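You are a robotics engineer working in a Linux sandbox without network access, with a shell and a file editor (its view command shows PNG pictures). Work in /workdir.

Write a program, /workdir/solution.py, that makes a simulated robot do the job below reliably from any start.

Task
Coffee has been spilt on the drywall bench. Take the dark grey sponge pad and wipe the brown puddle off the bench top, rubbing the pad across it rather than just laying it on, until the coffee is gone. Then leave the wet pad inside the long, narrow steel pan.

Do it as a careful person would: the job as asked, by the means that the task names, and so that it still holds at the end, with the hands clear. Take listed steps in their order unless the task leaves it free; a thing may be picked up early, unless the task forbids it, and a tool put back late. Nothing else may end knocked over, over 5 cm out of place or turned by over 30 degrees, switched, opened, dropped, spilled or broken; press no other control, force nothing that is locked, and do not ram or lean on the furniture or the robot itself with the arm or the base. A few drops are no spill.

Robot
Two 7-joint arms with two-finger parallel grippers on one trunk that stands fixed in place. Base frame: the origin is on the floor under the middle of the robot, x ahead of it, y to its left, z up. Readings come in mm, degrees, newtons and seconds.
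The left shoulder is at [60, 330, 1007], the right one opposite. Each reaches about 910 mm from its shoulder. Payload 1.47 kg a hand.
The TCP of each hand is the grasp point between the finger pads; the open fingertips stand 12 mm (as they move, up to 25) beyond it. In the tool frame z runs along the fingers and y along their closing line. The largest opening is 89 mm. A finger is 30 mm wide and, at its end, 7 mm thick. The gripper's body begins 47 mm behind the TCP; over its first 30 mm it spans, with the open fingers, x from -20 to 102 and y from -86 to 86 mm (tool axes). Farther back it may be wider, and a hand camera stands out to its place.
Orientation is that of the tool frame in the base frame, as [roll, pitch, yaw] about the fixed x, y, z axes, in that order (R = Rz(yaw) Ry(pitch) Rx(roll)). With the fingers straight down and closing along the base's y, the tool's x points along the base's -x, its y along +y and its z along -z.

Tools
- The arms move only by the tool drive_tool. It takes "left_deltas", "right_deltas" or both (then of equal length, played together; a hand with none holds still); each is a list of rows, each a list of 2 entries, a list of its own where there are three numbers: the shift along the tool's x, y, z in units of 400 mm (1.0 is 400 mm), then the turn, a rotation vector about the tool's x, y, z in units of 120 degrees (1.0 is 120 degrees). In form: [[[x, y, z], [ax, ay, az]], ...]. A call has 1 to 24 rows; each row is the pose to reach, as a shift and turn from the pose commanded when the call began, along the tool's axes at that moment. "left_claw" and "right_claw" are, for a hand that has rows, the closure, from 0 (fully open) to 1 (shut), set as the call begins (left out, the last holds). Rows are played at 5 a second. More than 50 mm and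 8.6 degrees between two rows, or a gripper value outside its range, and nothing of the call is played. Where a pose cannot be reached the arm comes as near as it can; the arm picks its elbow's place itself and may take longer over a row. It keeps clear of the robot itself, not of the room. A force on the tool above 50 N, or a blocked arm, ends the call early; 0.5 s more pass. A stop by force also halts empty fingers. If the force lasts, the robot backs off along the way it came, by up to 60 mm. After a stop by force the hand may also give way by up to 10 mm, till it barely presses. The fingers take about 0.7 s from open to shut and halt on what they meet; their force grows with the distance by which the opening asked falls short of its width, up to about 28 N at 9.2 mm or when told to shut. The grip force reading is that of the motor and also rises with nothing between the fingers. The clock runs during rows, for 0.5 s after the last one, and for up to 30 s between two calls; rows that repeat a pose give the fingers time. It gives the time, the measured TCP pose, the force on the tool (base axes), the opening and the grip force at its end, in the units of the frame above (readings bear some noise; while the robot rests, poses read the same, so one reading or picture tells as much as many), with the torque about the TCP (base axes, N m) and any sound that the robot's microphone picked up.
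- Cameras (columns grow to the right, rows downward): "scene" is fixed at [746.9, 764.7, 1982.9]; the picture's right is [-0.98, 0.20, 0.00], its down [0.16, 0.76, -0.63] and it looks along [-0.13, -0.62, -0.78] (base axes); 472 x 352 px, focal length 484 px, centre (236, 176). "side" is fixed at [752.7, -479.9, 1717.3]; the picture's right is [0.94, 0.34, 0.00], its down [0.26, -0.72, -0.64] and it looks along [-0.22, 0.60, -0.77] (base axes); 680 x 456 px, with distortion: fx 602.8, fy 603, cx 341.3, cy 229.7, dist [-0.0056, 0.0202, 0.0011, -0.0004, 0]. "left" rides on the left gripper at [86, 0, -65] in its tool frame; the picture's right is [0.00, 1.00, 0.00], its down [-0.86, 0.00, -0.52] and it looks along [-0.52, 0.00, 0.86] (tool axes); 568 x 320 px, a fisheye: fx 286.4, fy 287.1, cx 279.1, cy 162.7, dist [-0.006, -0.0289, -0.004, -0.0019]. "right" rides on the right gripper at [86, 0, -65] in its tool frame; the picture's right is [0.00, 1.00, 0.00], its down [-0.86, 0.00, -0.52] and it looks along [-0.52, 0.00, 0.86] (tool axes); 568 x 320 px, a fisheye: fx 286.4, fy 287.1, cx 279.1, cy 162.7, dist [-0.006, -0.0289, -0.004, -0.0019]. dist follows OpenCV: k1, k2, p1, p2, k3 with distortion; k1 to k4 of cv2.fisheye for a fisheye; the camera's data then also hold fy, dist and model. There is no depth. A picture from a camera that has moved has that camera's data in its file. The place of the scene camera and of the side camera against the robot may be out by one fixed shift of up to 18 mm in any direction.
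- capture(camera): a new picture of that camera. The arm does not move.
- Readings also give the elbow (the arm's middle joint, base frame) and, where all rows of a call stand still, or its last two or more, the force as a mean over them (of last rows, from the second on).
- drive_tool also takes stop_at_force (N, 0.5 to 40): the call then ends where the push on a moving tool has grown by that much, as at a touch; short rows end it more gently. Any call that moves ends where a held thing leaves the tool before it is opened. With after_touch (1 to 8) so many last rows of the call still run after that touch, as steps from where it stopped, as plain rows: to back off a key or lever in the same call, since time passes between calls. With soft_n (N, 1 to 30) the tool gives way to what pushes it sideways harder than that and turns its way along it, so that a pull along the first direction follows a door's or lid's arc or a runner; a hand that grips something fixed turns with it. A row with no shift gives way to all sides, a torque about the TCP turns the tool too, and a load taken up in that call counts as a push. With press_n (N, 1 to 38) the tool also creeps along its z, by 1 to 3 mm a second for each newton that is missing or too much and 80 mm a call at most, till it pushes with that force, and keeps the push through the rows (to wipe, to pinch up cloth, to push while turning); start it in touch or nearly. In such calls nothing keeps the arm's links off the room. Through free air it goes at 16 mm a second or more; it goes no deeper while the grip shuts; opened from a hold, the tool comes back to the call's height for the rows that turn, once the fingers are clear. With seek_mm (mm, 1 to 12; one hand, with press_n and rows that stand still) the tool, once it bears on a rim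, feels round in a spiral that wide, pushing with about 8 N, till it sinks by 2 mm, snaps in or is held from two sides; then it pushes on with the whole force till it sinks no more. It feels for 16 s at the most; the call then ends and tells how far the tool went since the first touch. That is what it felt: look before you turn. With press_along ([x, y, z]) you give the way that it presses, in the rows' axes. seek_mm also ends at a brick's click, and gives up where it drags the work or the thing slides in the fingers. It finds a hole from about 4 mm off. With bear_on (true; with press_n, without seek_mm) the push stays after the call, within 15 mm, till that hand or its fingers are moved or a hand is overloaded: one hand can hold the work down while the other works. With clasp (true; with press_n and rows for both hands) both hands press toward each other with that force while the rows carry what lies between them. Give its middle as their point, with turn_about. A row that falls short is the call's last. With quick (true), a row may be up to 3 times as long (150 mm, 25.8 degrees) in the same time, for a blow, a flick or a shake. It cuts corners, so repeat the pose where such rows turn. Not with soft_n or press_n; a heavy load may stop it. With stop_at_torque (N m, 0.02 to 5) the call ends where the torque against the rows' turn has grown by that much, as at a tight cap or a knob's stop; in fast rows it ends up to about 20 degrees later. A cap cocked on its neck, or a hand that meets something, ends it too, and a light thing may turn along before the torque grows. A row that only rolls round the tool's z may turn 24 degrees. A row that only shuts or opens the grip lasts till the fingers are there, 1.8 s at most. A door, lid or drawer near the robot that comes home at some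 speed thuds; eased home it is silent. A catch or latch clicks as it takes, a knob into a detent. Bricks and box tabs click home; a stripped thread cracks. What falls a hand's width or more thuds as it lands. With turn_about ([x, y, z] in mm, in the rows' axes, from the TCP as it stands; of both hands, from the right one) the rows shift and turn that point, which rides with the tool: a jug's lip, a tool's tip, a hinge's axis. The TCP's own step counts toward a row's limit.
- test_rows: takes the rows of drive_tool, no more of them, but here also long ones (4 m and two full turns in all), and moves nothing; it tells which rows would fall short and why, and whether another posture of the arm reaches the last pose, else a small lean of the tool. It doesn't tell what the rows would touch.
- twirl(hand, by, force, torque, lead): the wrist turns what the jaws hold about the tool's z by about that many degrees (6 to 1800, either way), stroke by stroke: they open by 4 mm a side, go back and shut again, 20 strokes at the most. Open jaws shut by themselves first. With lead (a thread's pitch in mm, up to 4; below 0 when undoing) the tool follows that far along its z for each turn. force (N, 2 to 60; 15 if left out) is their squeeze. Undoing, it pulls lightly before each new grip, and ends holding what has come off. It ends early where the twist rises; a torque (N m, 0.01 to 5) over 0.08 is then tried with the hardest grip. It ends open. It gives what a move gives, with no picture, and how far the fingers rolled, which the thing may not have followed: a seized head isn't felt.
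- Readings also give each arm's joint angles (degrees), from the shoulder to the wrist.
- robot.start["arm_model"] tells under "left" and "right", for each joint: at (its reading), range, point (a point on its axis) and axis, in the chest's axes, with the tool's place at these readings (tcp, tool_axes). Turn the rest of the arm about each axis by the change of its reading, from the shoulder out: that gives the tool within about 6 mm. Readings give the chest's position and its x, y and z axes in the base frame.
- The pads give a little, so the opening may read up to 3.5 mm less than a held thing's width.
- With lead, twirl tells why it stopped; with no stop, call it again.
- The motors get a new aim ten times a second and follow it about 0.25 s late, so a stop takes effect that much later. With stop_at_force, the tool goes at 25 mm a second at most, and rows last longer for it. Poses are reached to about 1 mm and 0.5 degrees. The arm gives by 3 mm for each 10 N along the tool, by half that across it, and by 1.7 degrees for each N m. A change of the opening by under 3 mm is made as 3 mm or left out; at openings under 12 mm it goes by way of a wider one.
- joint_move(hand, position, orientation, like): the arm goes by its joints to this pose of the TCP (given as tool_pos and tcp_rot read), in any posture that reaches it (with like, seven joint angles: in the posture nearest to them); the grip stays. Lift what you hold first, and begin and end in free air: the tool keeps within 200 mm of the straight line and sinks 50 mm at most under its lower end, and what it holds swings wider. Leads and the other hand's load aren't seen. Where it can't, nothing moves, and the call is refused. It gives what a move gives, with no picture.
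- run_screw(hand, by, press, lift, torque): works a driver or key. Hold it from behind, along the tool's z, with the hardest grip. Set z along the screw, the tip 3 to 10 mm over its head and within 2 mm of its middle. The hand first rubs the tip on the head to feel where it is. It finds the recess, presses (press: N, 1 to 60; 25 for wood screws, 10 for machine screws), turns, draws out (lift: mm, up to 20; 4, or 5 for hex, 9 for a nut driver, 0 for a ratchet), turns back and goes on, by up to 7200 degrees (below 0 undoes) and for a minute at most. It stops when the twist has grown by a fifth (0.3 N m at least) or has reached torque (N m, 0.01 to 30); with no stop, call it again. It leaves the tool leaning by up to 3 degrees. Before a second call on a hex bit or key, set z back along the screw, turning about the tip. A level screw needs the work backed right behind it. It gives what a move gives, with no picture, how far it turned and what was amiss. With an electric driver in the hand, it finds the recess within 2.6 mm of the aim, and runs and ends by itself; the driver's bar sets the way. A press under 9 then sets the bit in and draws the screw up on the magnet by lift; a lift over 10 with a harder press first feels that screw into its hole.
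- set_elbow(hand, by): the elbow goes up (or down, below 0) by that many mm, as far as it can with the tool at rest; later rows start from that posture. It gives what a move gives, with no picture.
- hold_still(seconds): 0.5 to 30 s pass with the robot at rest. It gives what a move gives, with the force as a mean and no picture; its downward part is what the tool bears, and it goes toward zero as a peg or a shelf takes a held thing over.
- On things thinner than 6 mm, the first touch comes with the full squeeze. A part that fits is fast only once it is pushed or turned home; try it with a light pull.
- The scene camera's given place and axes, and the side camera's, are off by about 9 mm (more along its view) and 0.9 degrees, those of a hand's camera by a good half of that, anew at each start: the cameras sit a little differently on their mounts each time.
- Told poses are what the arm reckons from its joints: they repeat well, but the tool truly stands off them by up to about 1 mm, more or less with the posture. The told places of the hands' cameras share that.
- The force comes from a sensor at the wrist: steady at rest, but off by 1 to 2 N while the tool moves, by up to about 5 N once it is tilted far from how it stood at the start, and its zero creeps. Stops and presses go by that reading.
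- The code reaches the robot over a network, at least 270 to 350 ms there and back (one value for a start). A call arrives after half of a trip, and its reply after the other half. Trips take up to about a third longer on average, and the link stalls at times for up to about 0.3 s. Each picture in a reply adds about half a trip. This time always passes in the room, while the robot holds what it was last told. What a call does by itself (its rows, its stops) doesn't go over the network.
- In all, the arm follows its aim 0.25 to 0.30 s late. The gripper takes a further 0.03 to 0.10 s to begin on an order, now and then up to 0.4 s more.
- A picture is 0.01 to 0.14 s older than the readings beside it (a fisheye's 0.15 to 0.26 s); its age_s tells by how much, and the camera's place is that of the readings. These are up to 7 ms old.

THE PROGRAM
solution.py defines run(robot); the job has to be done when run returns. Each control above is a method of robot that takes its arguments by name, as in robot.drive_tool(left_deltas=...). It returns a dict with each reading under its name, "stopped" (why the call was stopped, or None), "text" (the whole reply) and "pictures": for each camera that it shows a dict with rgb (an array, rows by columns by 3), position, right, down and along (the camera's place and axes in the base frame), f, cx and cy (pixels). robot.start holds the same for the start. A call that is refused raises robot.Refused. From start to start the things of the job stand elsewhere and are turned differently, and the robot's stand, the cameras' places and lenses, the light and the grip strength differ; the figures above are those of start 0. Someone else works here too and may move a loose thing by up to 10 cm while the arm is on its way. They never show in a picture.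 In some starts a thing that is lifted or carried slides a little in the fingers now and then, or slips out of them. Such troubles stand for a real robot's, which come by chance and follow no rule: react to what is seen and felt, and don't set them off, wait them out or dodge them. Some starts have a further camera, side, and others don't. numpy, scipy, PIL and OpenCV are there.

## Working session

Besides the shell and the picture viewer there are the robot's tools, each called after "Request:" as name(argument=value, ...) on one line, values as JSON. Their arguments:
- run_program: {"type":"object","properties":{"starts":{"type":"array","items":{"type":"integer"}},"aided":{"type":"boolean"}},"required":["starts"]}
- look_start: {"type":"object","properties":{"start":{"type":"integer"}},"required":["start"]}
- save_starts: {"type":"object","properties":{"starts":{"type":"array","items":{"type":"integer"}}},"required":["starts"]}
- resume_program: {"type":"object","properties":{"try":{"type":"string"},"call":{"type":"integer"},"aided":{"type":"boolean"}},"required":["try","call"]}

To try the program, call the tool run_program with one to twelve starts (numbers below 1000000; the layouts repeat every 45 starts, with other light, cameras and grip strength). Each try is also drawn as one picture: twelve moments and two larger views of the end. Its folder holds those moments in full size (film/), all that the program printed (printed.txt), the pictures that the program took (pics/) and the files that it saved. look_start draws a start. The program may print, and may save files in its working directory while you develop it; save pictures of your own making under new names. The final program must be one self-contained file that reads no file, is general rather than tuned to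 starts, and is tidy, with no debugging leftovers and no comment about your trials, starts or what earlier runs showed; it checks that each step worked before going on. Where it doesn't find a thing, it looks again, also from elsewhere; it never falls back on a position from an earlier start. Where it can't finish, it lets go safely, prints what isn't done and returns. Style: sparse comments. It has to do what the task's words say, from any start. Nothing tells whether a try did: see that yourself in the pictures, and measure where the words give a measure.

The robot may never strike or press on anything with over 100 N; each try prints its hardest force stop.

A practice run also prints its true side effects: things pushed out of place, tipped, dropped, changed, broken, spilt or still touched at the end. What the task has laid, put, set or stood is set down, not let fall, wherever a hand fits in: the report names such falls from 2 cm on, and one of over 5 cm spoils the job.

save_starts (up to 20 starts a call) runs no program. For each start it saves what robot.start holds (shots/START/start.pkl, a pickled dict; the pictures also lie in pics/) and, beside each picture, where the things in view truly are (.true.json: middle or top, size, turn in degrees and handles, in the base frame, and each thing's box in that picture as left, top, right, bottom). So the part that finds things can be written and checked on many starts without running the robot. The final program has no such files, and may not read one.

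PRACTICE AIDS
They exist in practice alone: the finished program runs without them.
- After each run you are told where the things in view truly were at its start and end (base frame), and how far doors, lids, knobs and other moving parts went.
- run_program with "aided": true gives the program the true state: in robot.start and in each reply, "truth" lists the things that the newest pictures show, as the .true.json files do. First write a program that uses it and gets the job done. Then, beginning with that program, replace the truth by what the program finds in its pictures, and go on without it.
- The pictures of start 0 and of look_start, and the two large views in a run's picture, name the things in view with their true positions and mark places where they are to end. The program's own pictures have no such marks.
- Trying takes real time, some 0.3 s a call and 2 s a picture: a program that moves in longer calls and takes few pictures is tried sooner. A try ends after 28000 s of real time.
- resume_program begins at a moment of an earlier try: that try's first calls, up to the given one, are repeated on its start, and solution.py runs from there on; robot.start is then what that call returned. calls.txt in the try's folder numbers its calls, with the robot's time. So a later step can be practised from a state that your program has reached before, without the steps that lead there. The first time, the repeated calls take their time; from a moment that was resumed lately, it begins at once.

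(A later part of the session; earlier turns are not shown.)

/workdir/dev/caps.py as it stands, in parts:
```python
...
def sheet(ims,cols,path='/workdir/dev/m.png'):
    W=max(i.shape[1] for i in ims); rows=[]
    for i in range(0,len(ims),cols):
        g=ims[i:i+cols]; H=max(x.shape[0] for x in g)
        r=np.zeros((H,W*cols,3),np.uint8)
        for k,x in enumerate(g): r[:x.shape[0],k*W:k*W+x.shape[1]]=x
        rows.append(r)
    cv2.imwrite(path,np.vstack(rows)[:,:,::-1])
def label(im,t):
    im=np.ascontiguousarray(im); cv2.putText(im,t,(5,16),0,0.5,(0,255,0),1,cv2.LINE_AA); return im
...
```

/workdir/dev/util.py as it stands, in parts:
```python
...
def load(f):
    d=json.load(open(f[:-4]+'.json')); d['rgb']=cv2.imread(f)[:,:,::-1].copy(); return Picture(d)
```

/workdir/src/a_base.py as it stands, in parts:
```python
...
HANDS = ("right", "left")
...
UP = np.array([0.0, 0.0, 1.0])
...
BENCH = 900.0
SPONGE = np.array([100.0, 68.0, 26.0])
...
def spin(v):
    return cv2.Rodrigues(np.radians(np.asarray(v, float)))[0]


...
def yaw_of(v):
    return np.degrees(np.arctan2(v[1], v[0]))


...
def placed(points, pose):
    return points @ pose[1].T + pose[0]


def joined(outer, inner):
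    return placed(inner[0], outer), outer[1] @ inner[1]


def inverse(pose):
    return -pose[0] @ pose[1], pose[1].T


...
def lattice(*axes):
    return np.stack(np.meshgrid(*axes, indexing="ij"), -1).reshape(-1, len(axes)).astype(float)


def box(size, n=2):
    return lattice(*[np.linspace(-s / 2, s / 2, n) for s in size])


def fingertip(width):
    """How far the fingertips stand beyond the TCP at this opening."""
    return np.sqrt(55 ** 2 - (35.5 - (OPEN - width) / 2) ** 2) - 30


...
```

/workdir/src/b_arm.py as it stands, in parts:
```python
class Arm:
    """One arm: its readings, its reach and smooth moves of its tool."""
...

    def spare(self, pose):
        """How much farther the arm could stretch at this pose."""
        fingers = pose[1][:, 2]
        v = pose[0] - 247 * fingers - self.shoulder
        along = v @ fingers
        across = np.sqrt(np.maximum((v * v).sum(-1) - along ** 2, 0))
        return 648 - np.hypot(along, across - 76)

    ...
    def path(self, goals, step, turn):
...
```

View /workdir/dev/m.png

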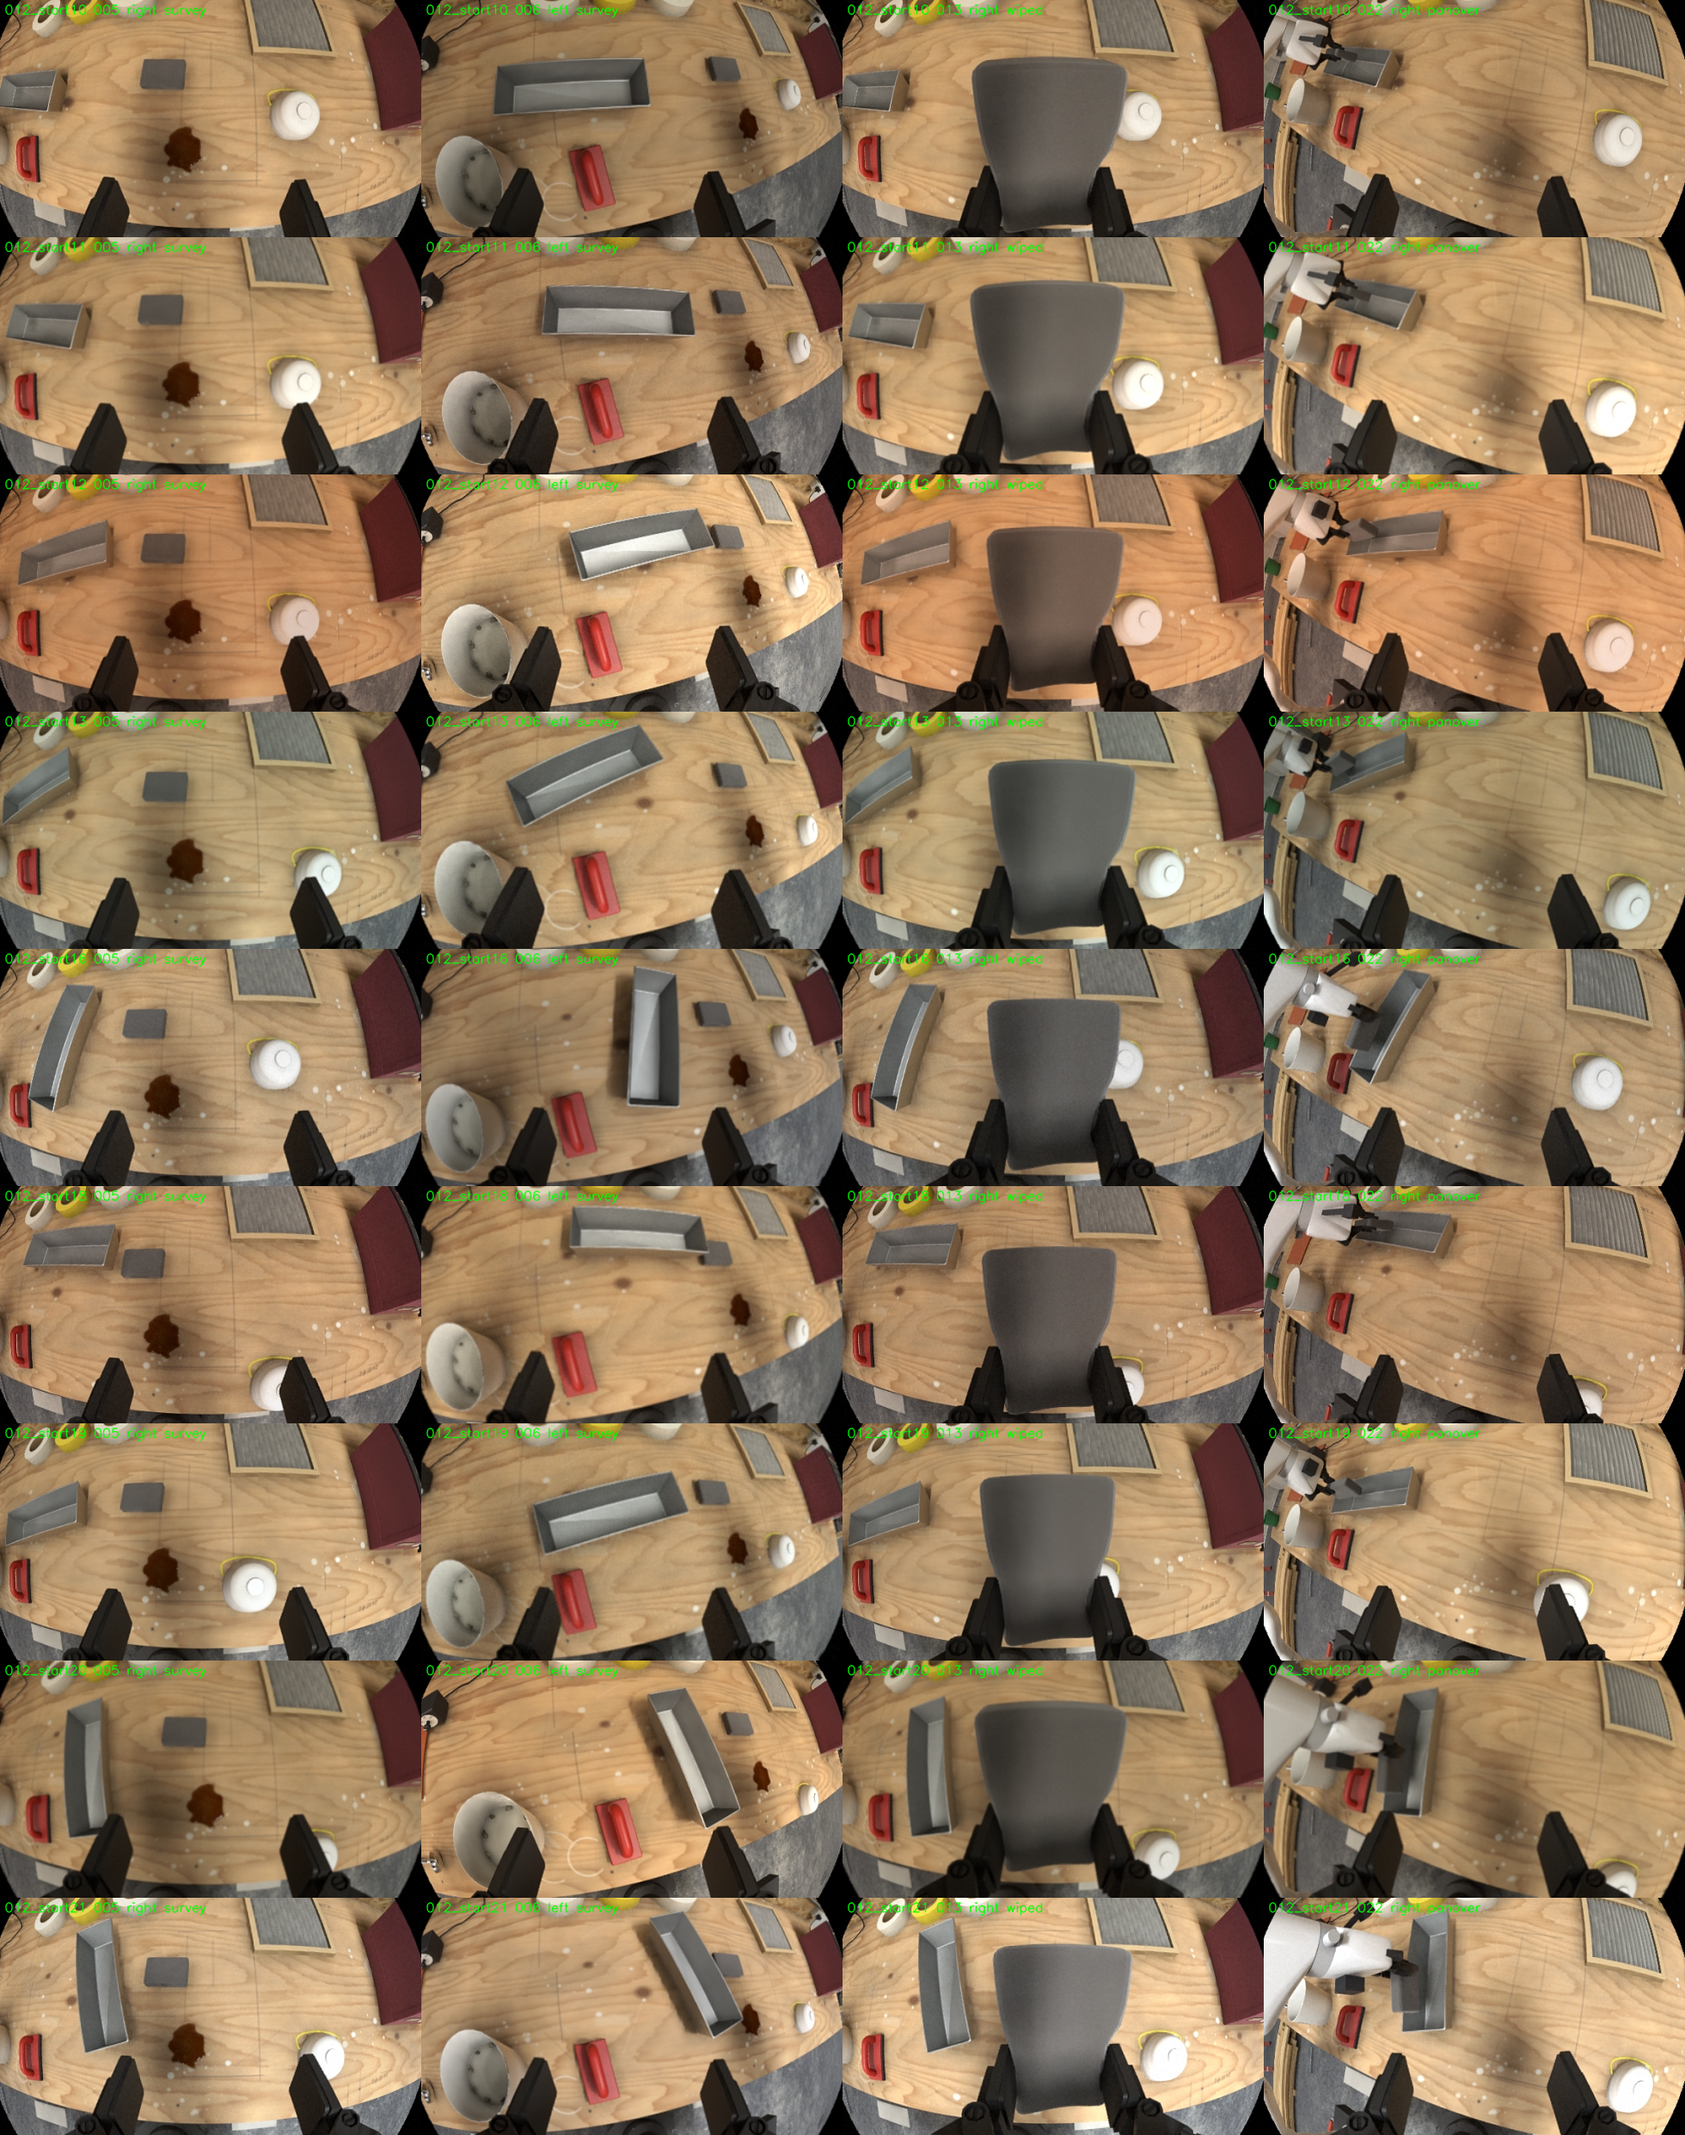

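```bash
cd /workdir; cat > src/d_sight.py <<'E'


def warmth(rgb):
    return np.log((rgb[..., 0] + 4) / (rgb[..., 2] + 4))


class Picture:
    """A picture with its camera; `seen` marks the pixels that the robot does not cover."""

    def __init__(self, data, correction=np.zeros(6)):
        self.rgb = np.asarray(data["rgb"], np.float32)[:, :, :3]
        self.told = np.array(data["position"], float), np.array([data["right"], data["down"], data["along"]], float).T
        self.focal = np.array([data["f"], data.get("fy", data["f"])], float)
        self.centre = np.array([data["cx"], data["cy"]], float)
        self.fisheye = data.get("model") == "fisheye"
        self.dist = np.array(data.get("dist", [0] * 5), float)
        self.seen = np.ones(self.rgb.shape[:2], np.float32)
        self.wood = None
        self.correct(correction)

    def correct(self, correction):
        self.pose = joined(self.told, (correction[:3], spin(correction[3:])))

    def project(self, points):
        q, k = placed(points, inverse(self.pose)), self.dist
        r = np.hypot(q[..., 0], q[..., 1]) + 1e-9
        angle = np.arctan2(r, q[..., 2])
        if self.fisheye:
            s = np.minimum(angle, 1.1) ** 2
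            scale = angle * (1 + s * (k[0] + s * (k[1] + s * (k[2] + s * k[3]))))
        else:
            scale = np.tan(np.minimum(angle, 1.3))
            s = np.minimum(scale, 0.8) ** 2
            scale = scale * (1 + s * (k[0] + s * (k[1] + s * k[4])))
        return q[..., :2] * (scale / r)[..., None] * self.focal + self.centre

    def hide(self, centres, radius):
        local = placed(centres, inverse(self.pose))
        for (u, v), q in zip(self.project(centres), local):
            if q[2] > radius:
                size = self.focal[0] * radius / (np.linalg.norm(q) if self.fisheye else q[2])
                cv2.circle(self.seen, (int(u), int(v)), int(1.1 * size) + 1, 0, -1)

    def hide_solid(self, points):
        cv2.fillConvexPoly(self.seen, cv2.convexHull(self.project(points).astype(np.int32)), 0)

    def sample(self, points):
        """The colours at a grid of points, and how well each is seen."""
        uv = self.project(points).astype(np.float32)
        seen = cv2.remap(self.seen, uv[..., 0], uv[..., 1], cv2.INTER_LINEAR)
        if self.fisheye:
            seen *= np.linalg.norm((uv - self.centre) / self.focal, axis=-1) < 1.0
        return cv2.remap(self.rgb, uv[..., 0], uv[..., 1], cv2.INTER_LINEAR, borderMode=cv2.BORDER_REPLICATE), seen

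    def bench_colour(self):
        rgb, seen = self.sample(plane((720, 0), (200, 450), BENCH, 5))
        rgb = rgb[seen > 0.9]
        warm = warmth(rgb) > np.percentile(warmth(rgb), 70) - 0.2
        return np.median(rgb[warm], axis=0)

    def greyness(self, rgb):
        """0 for the colour of the bench, about 1 for grey, below 0 for brown and red."""
        return (warmth(self.wood) - warmth(rgb)) / 0.55

    def lightness(self, rgb):
        return rgb.mean(-1) / self.wood.mean()


def plane(centre, half, height, step):
    xs, ys = [c + step * np.arange(-int(h / step), int(h / step) + 1) for c, h in zip(centre, half)]
    return lattice(xs, ys, [height]).reshape(len(xs), len(ys), 3)


def ramp(value, low, high):
    return np.clip((value - low) / (high - low), 0, 1)


def mount_correction(pictures, tool):
    """How a hand camera sits off its told place, from the outline of its open fingers."""
    corners = np.array([(15, 51.5, -22), (15, 51.5, 11.5), (15, 44.5, 12), (-14.5, 44.5, 12), (-15, 44.5, -12)])
    at = np.r_[np.linspace(0.03, 0.9, 12), np.linspace(1.2, 1.8, 5), np.linspace(2.1, 2.9, 10), np.linspace(3.15, 3.95, 8)]
    outline = np.array([[np.interp(at + d, range(5), c) for c in corners.T] for d in (0, 0.01)]).transpose(0, 2, 1)
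    outline = placed(np.stack([outline, outline[::-1] * [1, -1, 1]], 1), tool)
    picture = pictures[0]
    light = np.max([picture.lightness(p.rgb) for p in pictures], axis=0)
    light = ramp(light, 0.25, 0.7)
    spread = np.array([4, 4, 4, 0.3, 0.3, 0.3])

    def cost(x, image, gap):
        picture.correct(x * spread)
        uv, ahead = picture.project(outline)
        normal = (ahead - uv)[..., ::-1] * [-1, 1]
        normal *= gap / np.linalg.norm(normal, axis=-1, keepdims=True)
        sides = [ndimage.map_coordinates(image, (uv + s * normal).T[::-1], order=1, mode="nearest") for s in (1, -1)]
        return (sides[1] - sides[0]).mean() + 0.004 * x @ x

    x = np.zeros(6)
    for blur in (10, 4, 1.5):
        fit = minimize(cost, x, (cv2.GaussianBlur(light, (0, 0), blur), blur), method="BFGS", options={"eps": 0.003})
        x = fit.x
    log("   mount", x * spread, fit.fun)  # DEV
    return x * spread if fit.fun < -0.2 else np.zeros(6)


def match_rectangle(pictures, likeness, size, height, centre, reach, yaws, step):
    """The best place for a level rectangle with `likeness` high inside and low around it.

    Returns its pose, how well it fits (1 at best) and how much of it is seen."""
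    margin = 6 + 0.1 * size[1]
    half = np.asarray(reach) + np.hypot(*size) / 2 + margin + 2 * step
    grid = plane(centre, np.broadcast_to(half, 2), height, step)
    total = np.zeros(grid.shape[:2] + (2,), np.float32)
    for picture in pictures:
        rgb, seen = picture.sample(grid)
        total += np.dstack([(2 * likeness(picture, rgb) - 1) * seen, seen])
    total = cv2.GaussianBlur(total / np.maximum(total[..., 1:], 1), (0, 0), max(2 / step, 0.6))
    inner = [2 * int(s / step / 2) + 1 for s in size]
    outer = [n + 2 * round(margin / step) for n in inner]
    span = int(np.hypot(*grid.shape[:2]) / 2) if step > 2 else grid.shape[0] // 2
    offsets = lattice(*[np.arange(-span, span + 1)] * 2).reshape(2 * span + 1, -1, 2)
    best = -np.inf, None
    for yaw in yaws:
        turned = offsets @ spin(yaw * UP)[:2, :2].T
        rows, columns = (turned + np.array(grid.shape[:2]) // 2).astype(np.float32).transpose(2, 0, 1)
        layers = cv2.remap(total, columns, rows, cv2.INTER_LINEAR)
        inside, whole = [cv2.boxFilter(layers, -1, (n[1], n[0]), normalize=False, borderType=cv2.BORDER_CONSTANT) for n in (inner, outer)]
        around, inside = (whole - inside) / (np.prod(outer) - np.prod(inner)), inside / np.prod(inner)
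        score = np.where((np.abs(turned) * step <= reach).all(-1), inside[..., 0] - around[..., 0], -9)
        at = np.unravel_index(np.argmax(score), score.shape)
        if score[at] > best[0]:
            pose = np.r_[centre[:2] + step * turned[at], height], spin(yaw * UP)
            fit = (inside[at][0] / max(inside[at][1], 0.05) - around[at][0] / max(around[at][1], 0.05)) / 2
            best = score[at], (pose, fit, min(inside[at][1], around[at][1]))
    return best[1]


def locate(pictures, likeness, size, height, near, reach):
    near = np.asarray(near, float)
    pose = match_rectangle(pictures, likeness, size, height, near, reach, range(0, 180, 4), 4)[0]
    yaws = yaw_of(pose[1][:, 0]) + np.arange(-4, 4.1, 0.5)
    return match_rectangle(pictures, likeness, size, height, pose[0], 10, yaws, 1)


def like_steel(picture, rgb):
    return ramp(picture.greyness(rgb), 0.3, 0.7)


def like_sponge(picture, rgb):
    return like_steel(picture, rgb) * ramp(picture.lightness(rgb), 1.05, 0.85)
E
cat > dev/lab.py <<'E'
import json,glob,pickle,time,sys,os
sys.path.insert(0,'/workdir/dev')
from caps import sheet,label
QUIET=[False]
def log(*a,level=0):
    if not QUIET[0] and not level: print(*a)
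for f in ('a_base','b_arm','c_plan','d_sight'): exec(open(f'/workdir/src/{f}.py').read())
np.set_printoptions(precision=1,suppress=True,linewidth=200)
def tool_of(c,h): return np.array(c[h+'_tool_pos']),Rotation.from_euler('xyz',c[h+'_tcp_rot'],degrees=True).as_matrix()
def caps(d): return [pickle.load(open(f,'rb')) for f in sorted(glob.glob(d+'/cap_*.pkl'))]
def pick(C,cam,tag): return [c for c in C if c['camera']==cam and c['extra']==tag]
def true(C,c,name):
    i=[k for k,x in enumerate(C) if x is c][0]
    for x in [c]+C[i::-1]+C[i:]:
        for t in x.get('truth') or []:
            if name in t['name']: return t
def true_sponge(C,c):
    t=true(C,c,'sponge'); k=np.array(t['corners']); a,b=k[1]-k[0]+k[2]-k[3],k[3]-k[0]+k[2]-k[1]
    return np.array(t['centre']),yaw_of(a if np.linalg.norm(a)>np.linalg.norm(b) else b)
def calib(C):
    out={}
    for h in HANDS:
        cs=[pick(C,h,'start')[0],pick(C,h,'survey')[0]]
        P=[Picture(c['picture']) for c in cs]
        w=P[1].bench_colour()
        for p in P: p.wood=w
        out[h]=(mount_correction(P,tool_of(cs[0],h)),w)
    return out
E
cat > /tmp/t1.py <<'E'
exec(open('/workdir/dev/lab.py').read())
ims=[]
for d in sorted(glob.glob('/workdir/runs/012*')):
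    C=caps(d); t0=time.time(); K=calib(C); t1=time.time()
    res=[]
    for h,tag,what in (('right','survey','s'),('right','hover','s'),('right','near','s'),('left','survey','p'),('left','panover','p')):
        c=pick(C,h,tag)[0]
        for corr in (np.zeros(6),K[h][0]):
            P=Picture(c['picture'],corr); P.wood=K[h][1]
            w=c[h+'_width']; T=tool_of(c,h)
            P.hide(placed(lattice([-10,0,10],np.array([-1,1])*(w/2+4),np.arange(-45,fingertip(w)-2,8)),T),10)
            if what=='s':
                tc,ty=true_sponge(C,c); pose,fit,seen=locate([P],like_sponge,(99,67),922,tc[:2],60)
            else:
                t=true(C,c,'pan'); tc,ty=np.array(t['centre']),t['yaw']; pose,fit,seen=locate([P],like_steel,(308,103),978,tc[:2],60)
            e=(pose[0]-tc)@spin(ty*UP)
            res.append('%5.1f %5.1f %4.1f'%(e[0],e[1],(yaw_of(pose[1][:,0])-ty+90)%180-90)+(' f%.2f s%.2f |'%(fit,seen) if corr.any() else ' >'))
    print(d[-7:],*res,round(t1-t0,1),round(time.time()-t1,1))
    for h in HANDS:
        c=pick(C,h,'survey')[0]; P=Picture(c['picture'],K[h][0]); im=cv2.resize(c['picture']['rgb'][200:,100:470,:3],None,fx=1.7,fy=1.7).copy()
        cs=np.array([(15,51.5,-22),(15,51.5,11.5),(15,44.5,12),(-14.5,44.5,12),(-15,44.5,-12)])
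        for s in (1,-1): cv2.polylines(im,[((P.project(placed(cs*[1,s,1],tool_of(c,h)))-[100,200]+.5)*1.7*16-8).astype(np.int32)],False,(0,255,0),1,cv2.LINE_AA,4)
        ims.append(im)
sheet(ims,3)
E
python3 /tmp/t1.py
```

```text
   mount [ 2.1 -6.4  5.2  0.1 -0.  -0.3] -0.4865651614256216
   mount [ 6.7 -3.2  4.1  0.1  0.  -0.4] -0.5382917391909512
start10   1.1  -6.0 -1.1 >   3.0   0.0 -0.6 f0.88 s1.00 |   7.0  -1.9 -0.1 >   0.0   0.0  0.4 f0.73 s1.00 |   9.0  -2.9  0.9 >   0.0  -1.0  0.9 f0.69 s1.00 |   8.3   5.7 -0.5 >   0.1   4.0  0.0 f0.92 s1.00 |  -3.9  -6.9 -1.0 > -10.1   1.7  1.0 f0.91 s0.45 | 0.3 1.2
   mount [2.  0.3 7.7 0.1 0.1 0.1] -0.5693270845788506
   mount [-1.4  1.3  1.7  0.1  0.1  0.2] -0.5827048411596749
start11  -5.0  -2.0 -0.1 >   0.0  -4.0 -0.1 f0.88 s1.00 |   0.0  -4.0  0.4 >   1.0  -1.0 -0.1 f0.73 s1.00 |   2.0  -3.0  0.9 >   1.0  -1.0  0.4 f0.68 s1.00 |   5.0   2.1  0.5 >   5.0   0.1  0.5 f0.91 s1.00 |  -6.8  -2.5 -0.5 >  -6.0  -1.6 -0.5 f0.92 s0.43 | 0.4 1.1
   mount [-1.8  0.5 -4.5  0.2  0.  -0.1] -0.5370779910115994
   mount [-2.6  4.8 -3.1 -0.  -0.  -0. ] -0.5886900936556893
start12   1.0  -5.0 -1.1 >  -2.0  -3.0 -0.6 f0.86 s1.00 |   1.0  -1.0 -0.1 >   1.0  -2.0 -0.1 f0.59 s1.00 |  -0.0   1.0  0.4 >   1.0  -1.0  0.9 f0.49 s0.98 |   5.9   6.1  0.0 >   1.9   3.0  0.0 f0.90 s1.00 |  -8.4 -11.6 -10.5 >  -4.4 -11.6 -8.5 f0.68 s0.44 | 0.3 1.1
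   mount [-5.1 -0.4  3.9  0.1 -0.  -0.1] -0.564269781331187
   mount [ 0.3  6.1 15.8  0.  -0.1 -0.5] -0.5466935459324518
start13   5.1  -8.0 -0.1 >   0.1  -8.0 -0.1 f0.88 s1.00 |   1.0   3.0 -0.1 >   0.0  -2.0 -0.1 f0.79 s1.00 |   1.0   3.0 -0.1 >   0.0  -2.0  0.9 f0.75 s0.98 |  -4.9  -9.1 -0.5 >  -0.1   3.0  0.0 f0.91 s1.00 |  12.3   5.4 -3.0 >  -0.7   3.0 -1.0 f0.86 s0.41 | 0.3 1.1
   mount [-1.5  1.1  1.7  0.  -0.  -0. ] -0.5742820798671512
   mount [-0.8  2.4 -1.2 -0.   0.   0. ] -0.5847313019297882
start16   4.0  -3.0 -0.6 >   3.0  -4.0 -0.6 f0.88 s1.00 |   0.0   0.0 -0.6 >   1.0  -2.0 -0.6 f0.70 s1.00 |  -1.0   0.0 -0.1 >   0.0  -1.0  0.4 f0.63 s0.99 |   3.0   1.1  0.0 >   0.0   2.0  0.0 f0.92 s1.00 | -36.0  -1.7  0.5 > -40.0   0.2 -0.5 f0.84 s0.42 | 0.4 1.1
   mount [ 0.8 -4.   0.2  0.1  0.1  0.2] -0.5370070730841033
   mount [ 1.7 -1.8  0.6  0.1 -0.1 -0.4] -0.5490888479453291
start18   2.0 -10.0 -0.1 >   3.0  -4.0 -0.1 f0.88 s1.00 |   6.0  -2.0  0.4 >   2.0  -1.0 -0.1 f0.68 s1.00 |   5.0  -2.0  0.9 >   1.0  -1.0  0.4 f0.61 s0.99 |   3.0  -1.0  0.0 >   3.0   2.0  0.5 f0.82 s1.00 |  -4.0  -1.0 -0.5 >  -2.0  -2.0 -0.5 f0.92 s0.44 | 0.4 1.1
   mount [1.1 0.  0.7 0.1 0.2 0.4] -0.5378271528582105
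   mount [-1.6 -1.6 -4.7  0.1 -0.  -0.2] -0.5214405790569653
start19   0.0  -4.0  0.4 >   4.0  -2.0 -0.1 f0.88 s1.00 |   1.0  -3.0  0.4 >   1.0  -1.0 -0.1 f0.73 s1.00 |   1.0  -2.0  0.9 >   1.0  -1.0  0.4 f0.66 s0.99 |   1.0   3.0 -0.5 >   2.0   0.0 -0.5 f0.91 s1.00 |  -1.8   5.1 -4.0 >   1.4   2.8 -1.5 f0.87 s0.40 | 0.4 1.1
   mount [ 0.3  5.1 -1.1 -0.   0.  -0. ] -0.6065510272196755
   mount [ 3.3  0.7 10.3  0.1  0.3  0.4] -0.5467645494850805
start20  -2.0   1.0 -0.1 >  -1.0  -5.0 -0.1 f0.87 s1.00 |  -5.0  -3.0 -0.1 >   0.0  -3.0 -0.1 f0.66 s1.00 |  -7.0  -1.0  1.4 >   0.0  -1.0  0.9 f0.58 s0.99 |   7.0   2.1  1.0 >   1.0   1.0  0.5 f0.90 s0.92 | -65.3   8.4 -3.5 > -68.8  -1.4  1.0 f0.80 s0.39 | 0.4 1.0
   mount [-5.5  2.7 -2.3 -0.  -0.1  0. ] -0.5362604717049987
   mount [ 0.9  0.1 -3.1  0.  -0.  -0.3] -0.5643892691729239
start21   8.0  -4.9 -0.6 >   2.1  -7.0 -0.6 f0.87 s1.00 |  -0.0   4.0  0.4 >   2.0  -2.0  0.4 f0.68 s1.00 |  -1.0   4.0 -0.1 >   1.0  -1.0  2.4 f0.61 s0.99 |   1.0  -1.0 -0.5 >  -1.0   1.0  0.0 f0.82 s1.00 |  68.9   2.3  1.0 >  69.9   3.4  1.5 f0.82 s0.47 | 0.3 1.1
   mount [-0.2  5.   2.4  0.1  0.1  0.1] -0.5936112899193097
   mount [-3.2  2.5  3.1 -0.  -0.   0. ] -0.5906316592565617
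start22  -5.0  -0.0 -0.1 >  -3.0  -5.0 -0.1 f0.87 s1.00 |  -6.0  -2.1 -0.1 >  -1.0  -2.0 -0.1 f0.64 s1.00 |  -6.0  -1.0  0.9 >  -1.0  -1.0  0.9 f0.58 s0.99 |   2.9   4.1  0.5 >  -0.4  10.0  0.5 f0.91 s0.89 | -65.0  -0.9  0.0 > -69.9   4.4 -1.5 f0.82 s0.44 | 0.4 1.1
   mount [ 1.2  3.9 -0.6  0.   0.2  0.2] -0.5346489284625974
   mount [-0.4 -0.4 -2.7  0.1  0.1  0.2] -0.5543414660990326
start23  -4.0   5.0 -0.1 >  -1.0   1.0 -0.1 f0.87 s1.00 |  -5.0  -4.0  0.4 >  -1.0  -2.0  0.4 f0.67 s1.00 |  -6.0  -3.1  2.4 >  -2.0  -2.0  0.9 f0.60 s0.99 |  -0.9   6.0  0.5 >  -1.9   4.1  0.5 f0.92 s1.00 |   1.9 -14.9 10.0 >   1.1  -0.1  1.0 f0.82 s0.40 | 0.4 1.1
   mount [ 1.8 -4.8  6.8  0.1  0.1  0. ] -0.5225719200360447
   mount [ 0.2  4.2 -5.1  0.  -0.  -0.2] -0.5888548007668056
_start5   0.0 -10.0 -0.1 >   3.0  -5.0 -0.1 f0.88 s1.00 |   7.0  -3.0  0.9 >   1.0  -1.0  0.4 f0.65 s1.00 |  10.3  -3.3  1.4 >   1.0  -1.0  0.9 f0.58 s1.00 |  -3.9  -3.1  0.5 >  -4.0  -0.1  0.5 f0.91 s1.00 |   1.2 -11.9  7.5 >  -1.4  -4.0  2.0 f0.84 s0.45 | 0.3 1.1
```

View /workdir/dev/m.png

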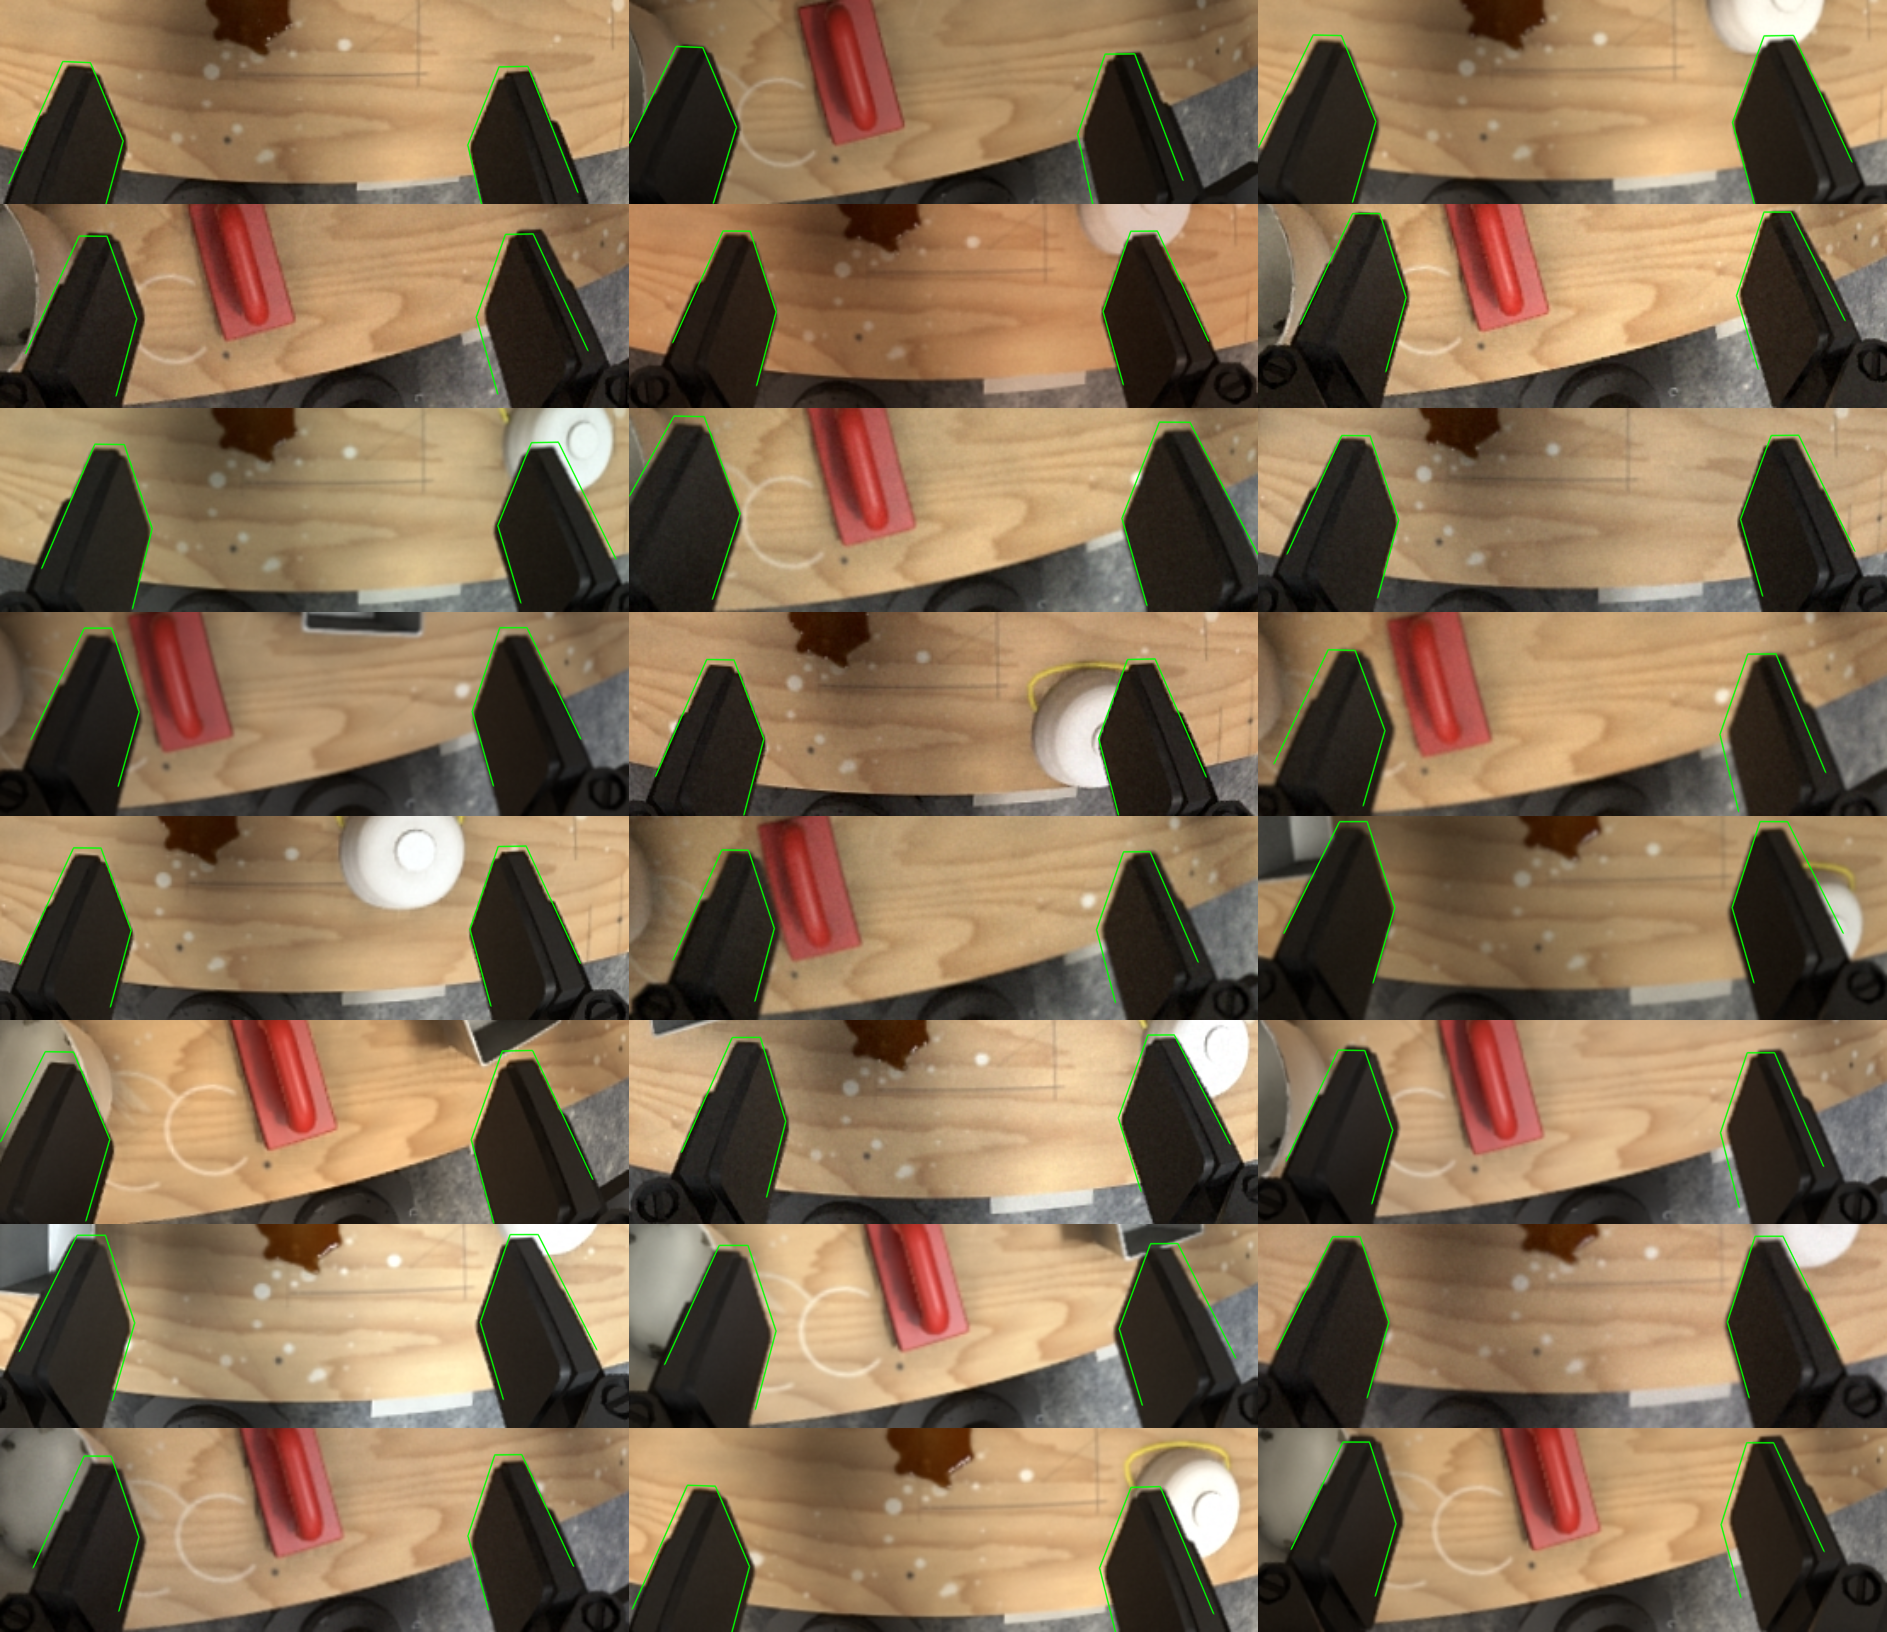

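```bash
cd /workdir; python3 - <<'E'
s=open('src/d_sight.py').read()
a=s.index("    def hide_solid"); b=s.index("    def sample")
s=s[:a]+s[b:]
open('src/d_sight.py','w').write(s)
s=open('src/b_arm.py').read()
s=s.replace('''    def spare(self, pose):''','''    def spheres(self, outside):
        """Spheres that cover the fingers and, for a camera outside this hand, the whole arm."""
        pose, half, tip = self.pose, self.width / 2, fingertip(self.width)
        parts = [(placed(lattice([-11, -4, 4, 11], [-half - 4, half + 4], tip - np.arange(3, 48, 6)), pose), 7),
                 (placed(lattice([0], [-half - 30, -half - 14, half + 14, half + 30], [tip - 46, tip - 64]), pose), 19)]
        if outside:
            wrist, elbow = pose[0] - 247 * pose[1][:, 2], np.array(self.readings[self.name + "_elbow"])
            parts += [(placed(lattice([-45, 0, 45, 90], [0], [-70, -105]), pose), 42),
                      (placed(lattice([0], [0], np.arange(-100, -250, -35)), pose), 70),
                      (np.vstack([np.linspace(wrist, elbow, 8), np.linspace(elbow, self.shoulder, 6)]), 95)]
        return parts

    def spare(self, pose):''')
open('src/b_arm.py','w').write(s)
s=open('dev/lab.py').read()
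s+='''
G1=(np.array([17.,0,27]),np.eye(3)); G2=(np.array([-32.,0,37]),np.array([[1.,0,0],[0,0,-1],[0,1,0]]))
def pic(C,c,K):
    h=c['camera']; P=Picture(c['picture'],K[h][0] if h in K else np.zeros(6)); P.wood=K[h][1] if h in K else P.bench_colour()
    r=dict(c); r['chest position']=[0,0,1007.1]
    for n in HANDS:
        a=Arm(None,n,r)
        for pts,rad in a.spheres(n!=h): P.hide(pts,rad)
        if a.squeeze>2: P.hide(placed(placed(box(SPONGE,9),G1 if a.width>35 else G2),a.pose),8)
    return P
def vis(P,like,center,half,z,step,pose=None,size=None):
    g=plane(center,half,z,step); rgb,seen=P.sample(g); L=like(P,rgb)
    a=(rgb*(0.4+0.6*seen[...,None])).astype(np.uint8); b=np.dstack([L*255*seen,L*255*seen,L*255*seen+(1-seen)*120]).astype(np.uint8)
    if pose is not None:
        q=placed(np.array([[1,1,0],[1,-1,0],[-1,-1,0],[-1,1,0]])*[size[0]/2,size[1]/2,0],pose)
        ij=((q[:,:2]-g[0,0,:2])/step)[:,::-1]
        for im in (a,b): cv2.polylines(im,[(ij*16).astype(np.int32)],True,(0,255,0),1,cv2.LINE_AA,4)
    return np.hstack([a[::-1,::-1],b[::-1,::-1]])
'''
open('dev/lab.py','w').write(s)
E
cat > /tmp/t2.py <<'E'
exec(open('/workdir/dev/lab.py').read())
ims=[]; QUIET[0]=True
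for n in (12,20,22,18,13,16):
    d='/workdir/runs/012_start%d'%n
    C=caps(d); K=calib(C)
    for h,tag,what in (('right','near','s'),('left','panover','p'),('right','panover','p')):
        c=pick(C,h,tag)[0]; P=pic(C,c,K)
        if what=='s':
            tc,ty=true_sponge(C,c); pose,fit,seen=locate([P],like_sponge,(99,67),922,tc[:2],60)
            im=vis(P,like_sponge,tc[:2],(75,80),922,0.5,pose,(99,67))
        else:
            t=true(C,c,'pan'); tc,ty=np.array(t['centre']),t['yaw']; pose,fit,seen=locate([P],like_steel,(308,103),978,tc[:2],110)
            im=vis(P,like_steel,tc[:2],(195,208),978,1.3,pose,(308,103))
        e=(pose[0]-tc)@spin(ty*UP)
        ims.append(label(im,'%d %.0f %.0f %.1f f%.2f s%.2f'%(n,e[0],e[1],(yaw_of(pose[1][:,0])-ty+90)%180-90,fit,seen)))
sheet(ims,3)
E
python3 /tmp/t2.py
```

```text
(no output)
```

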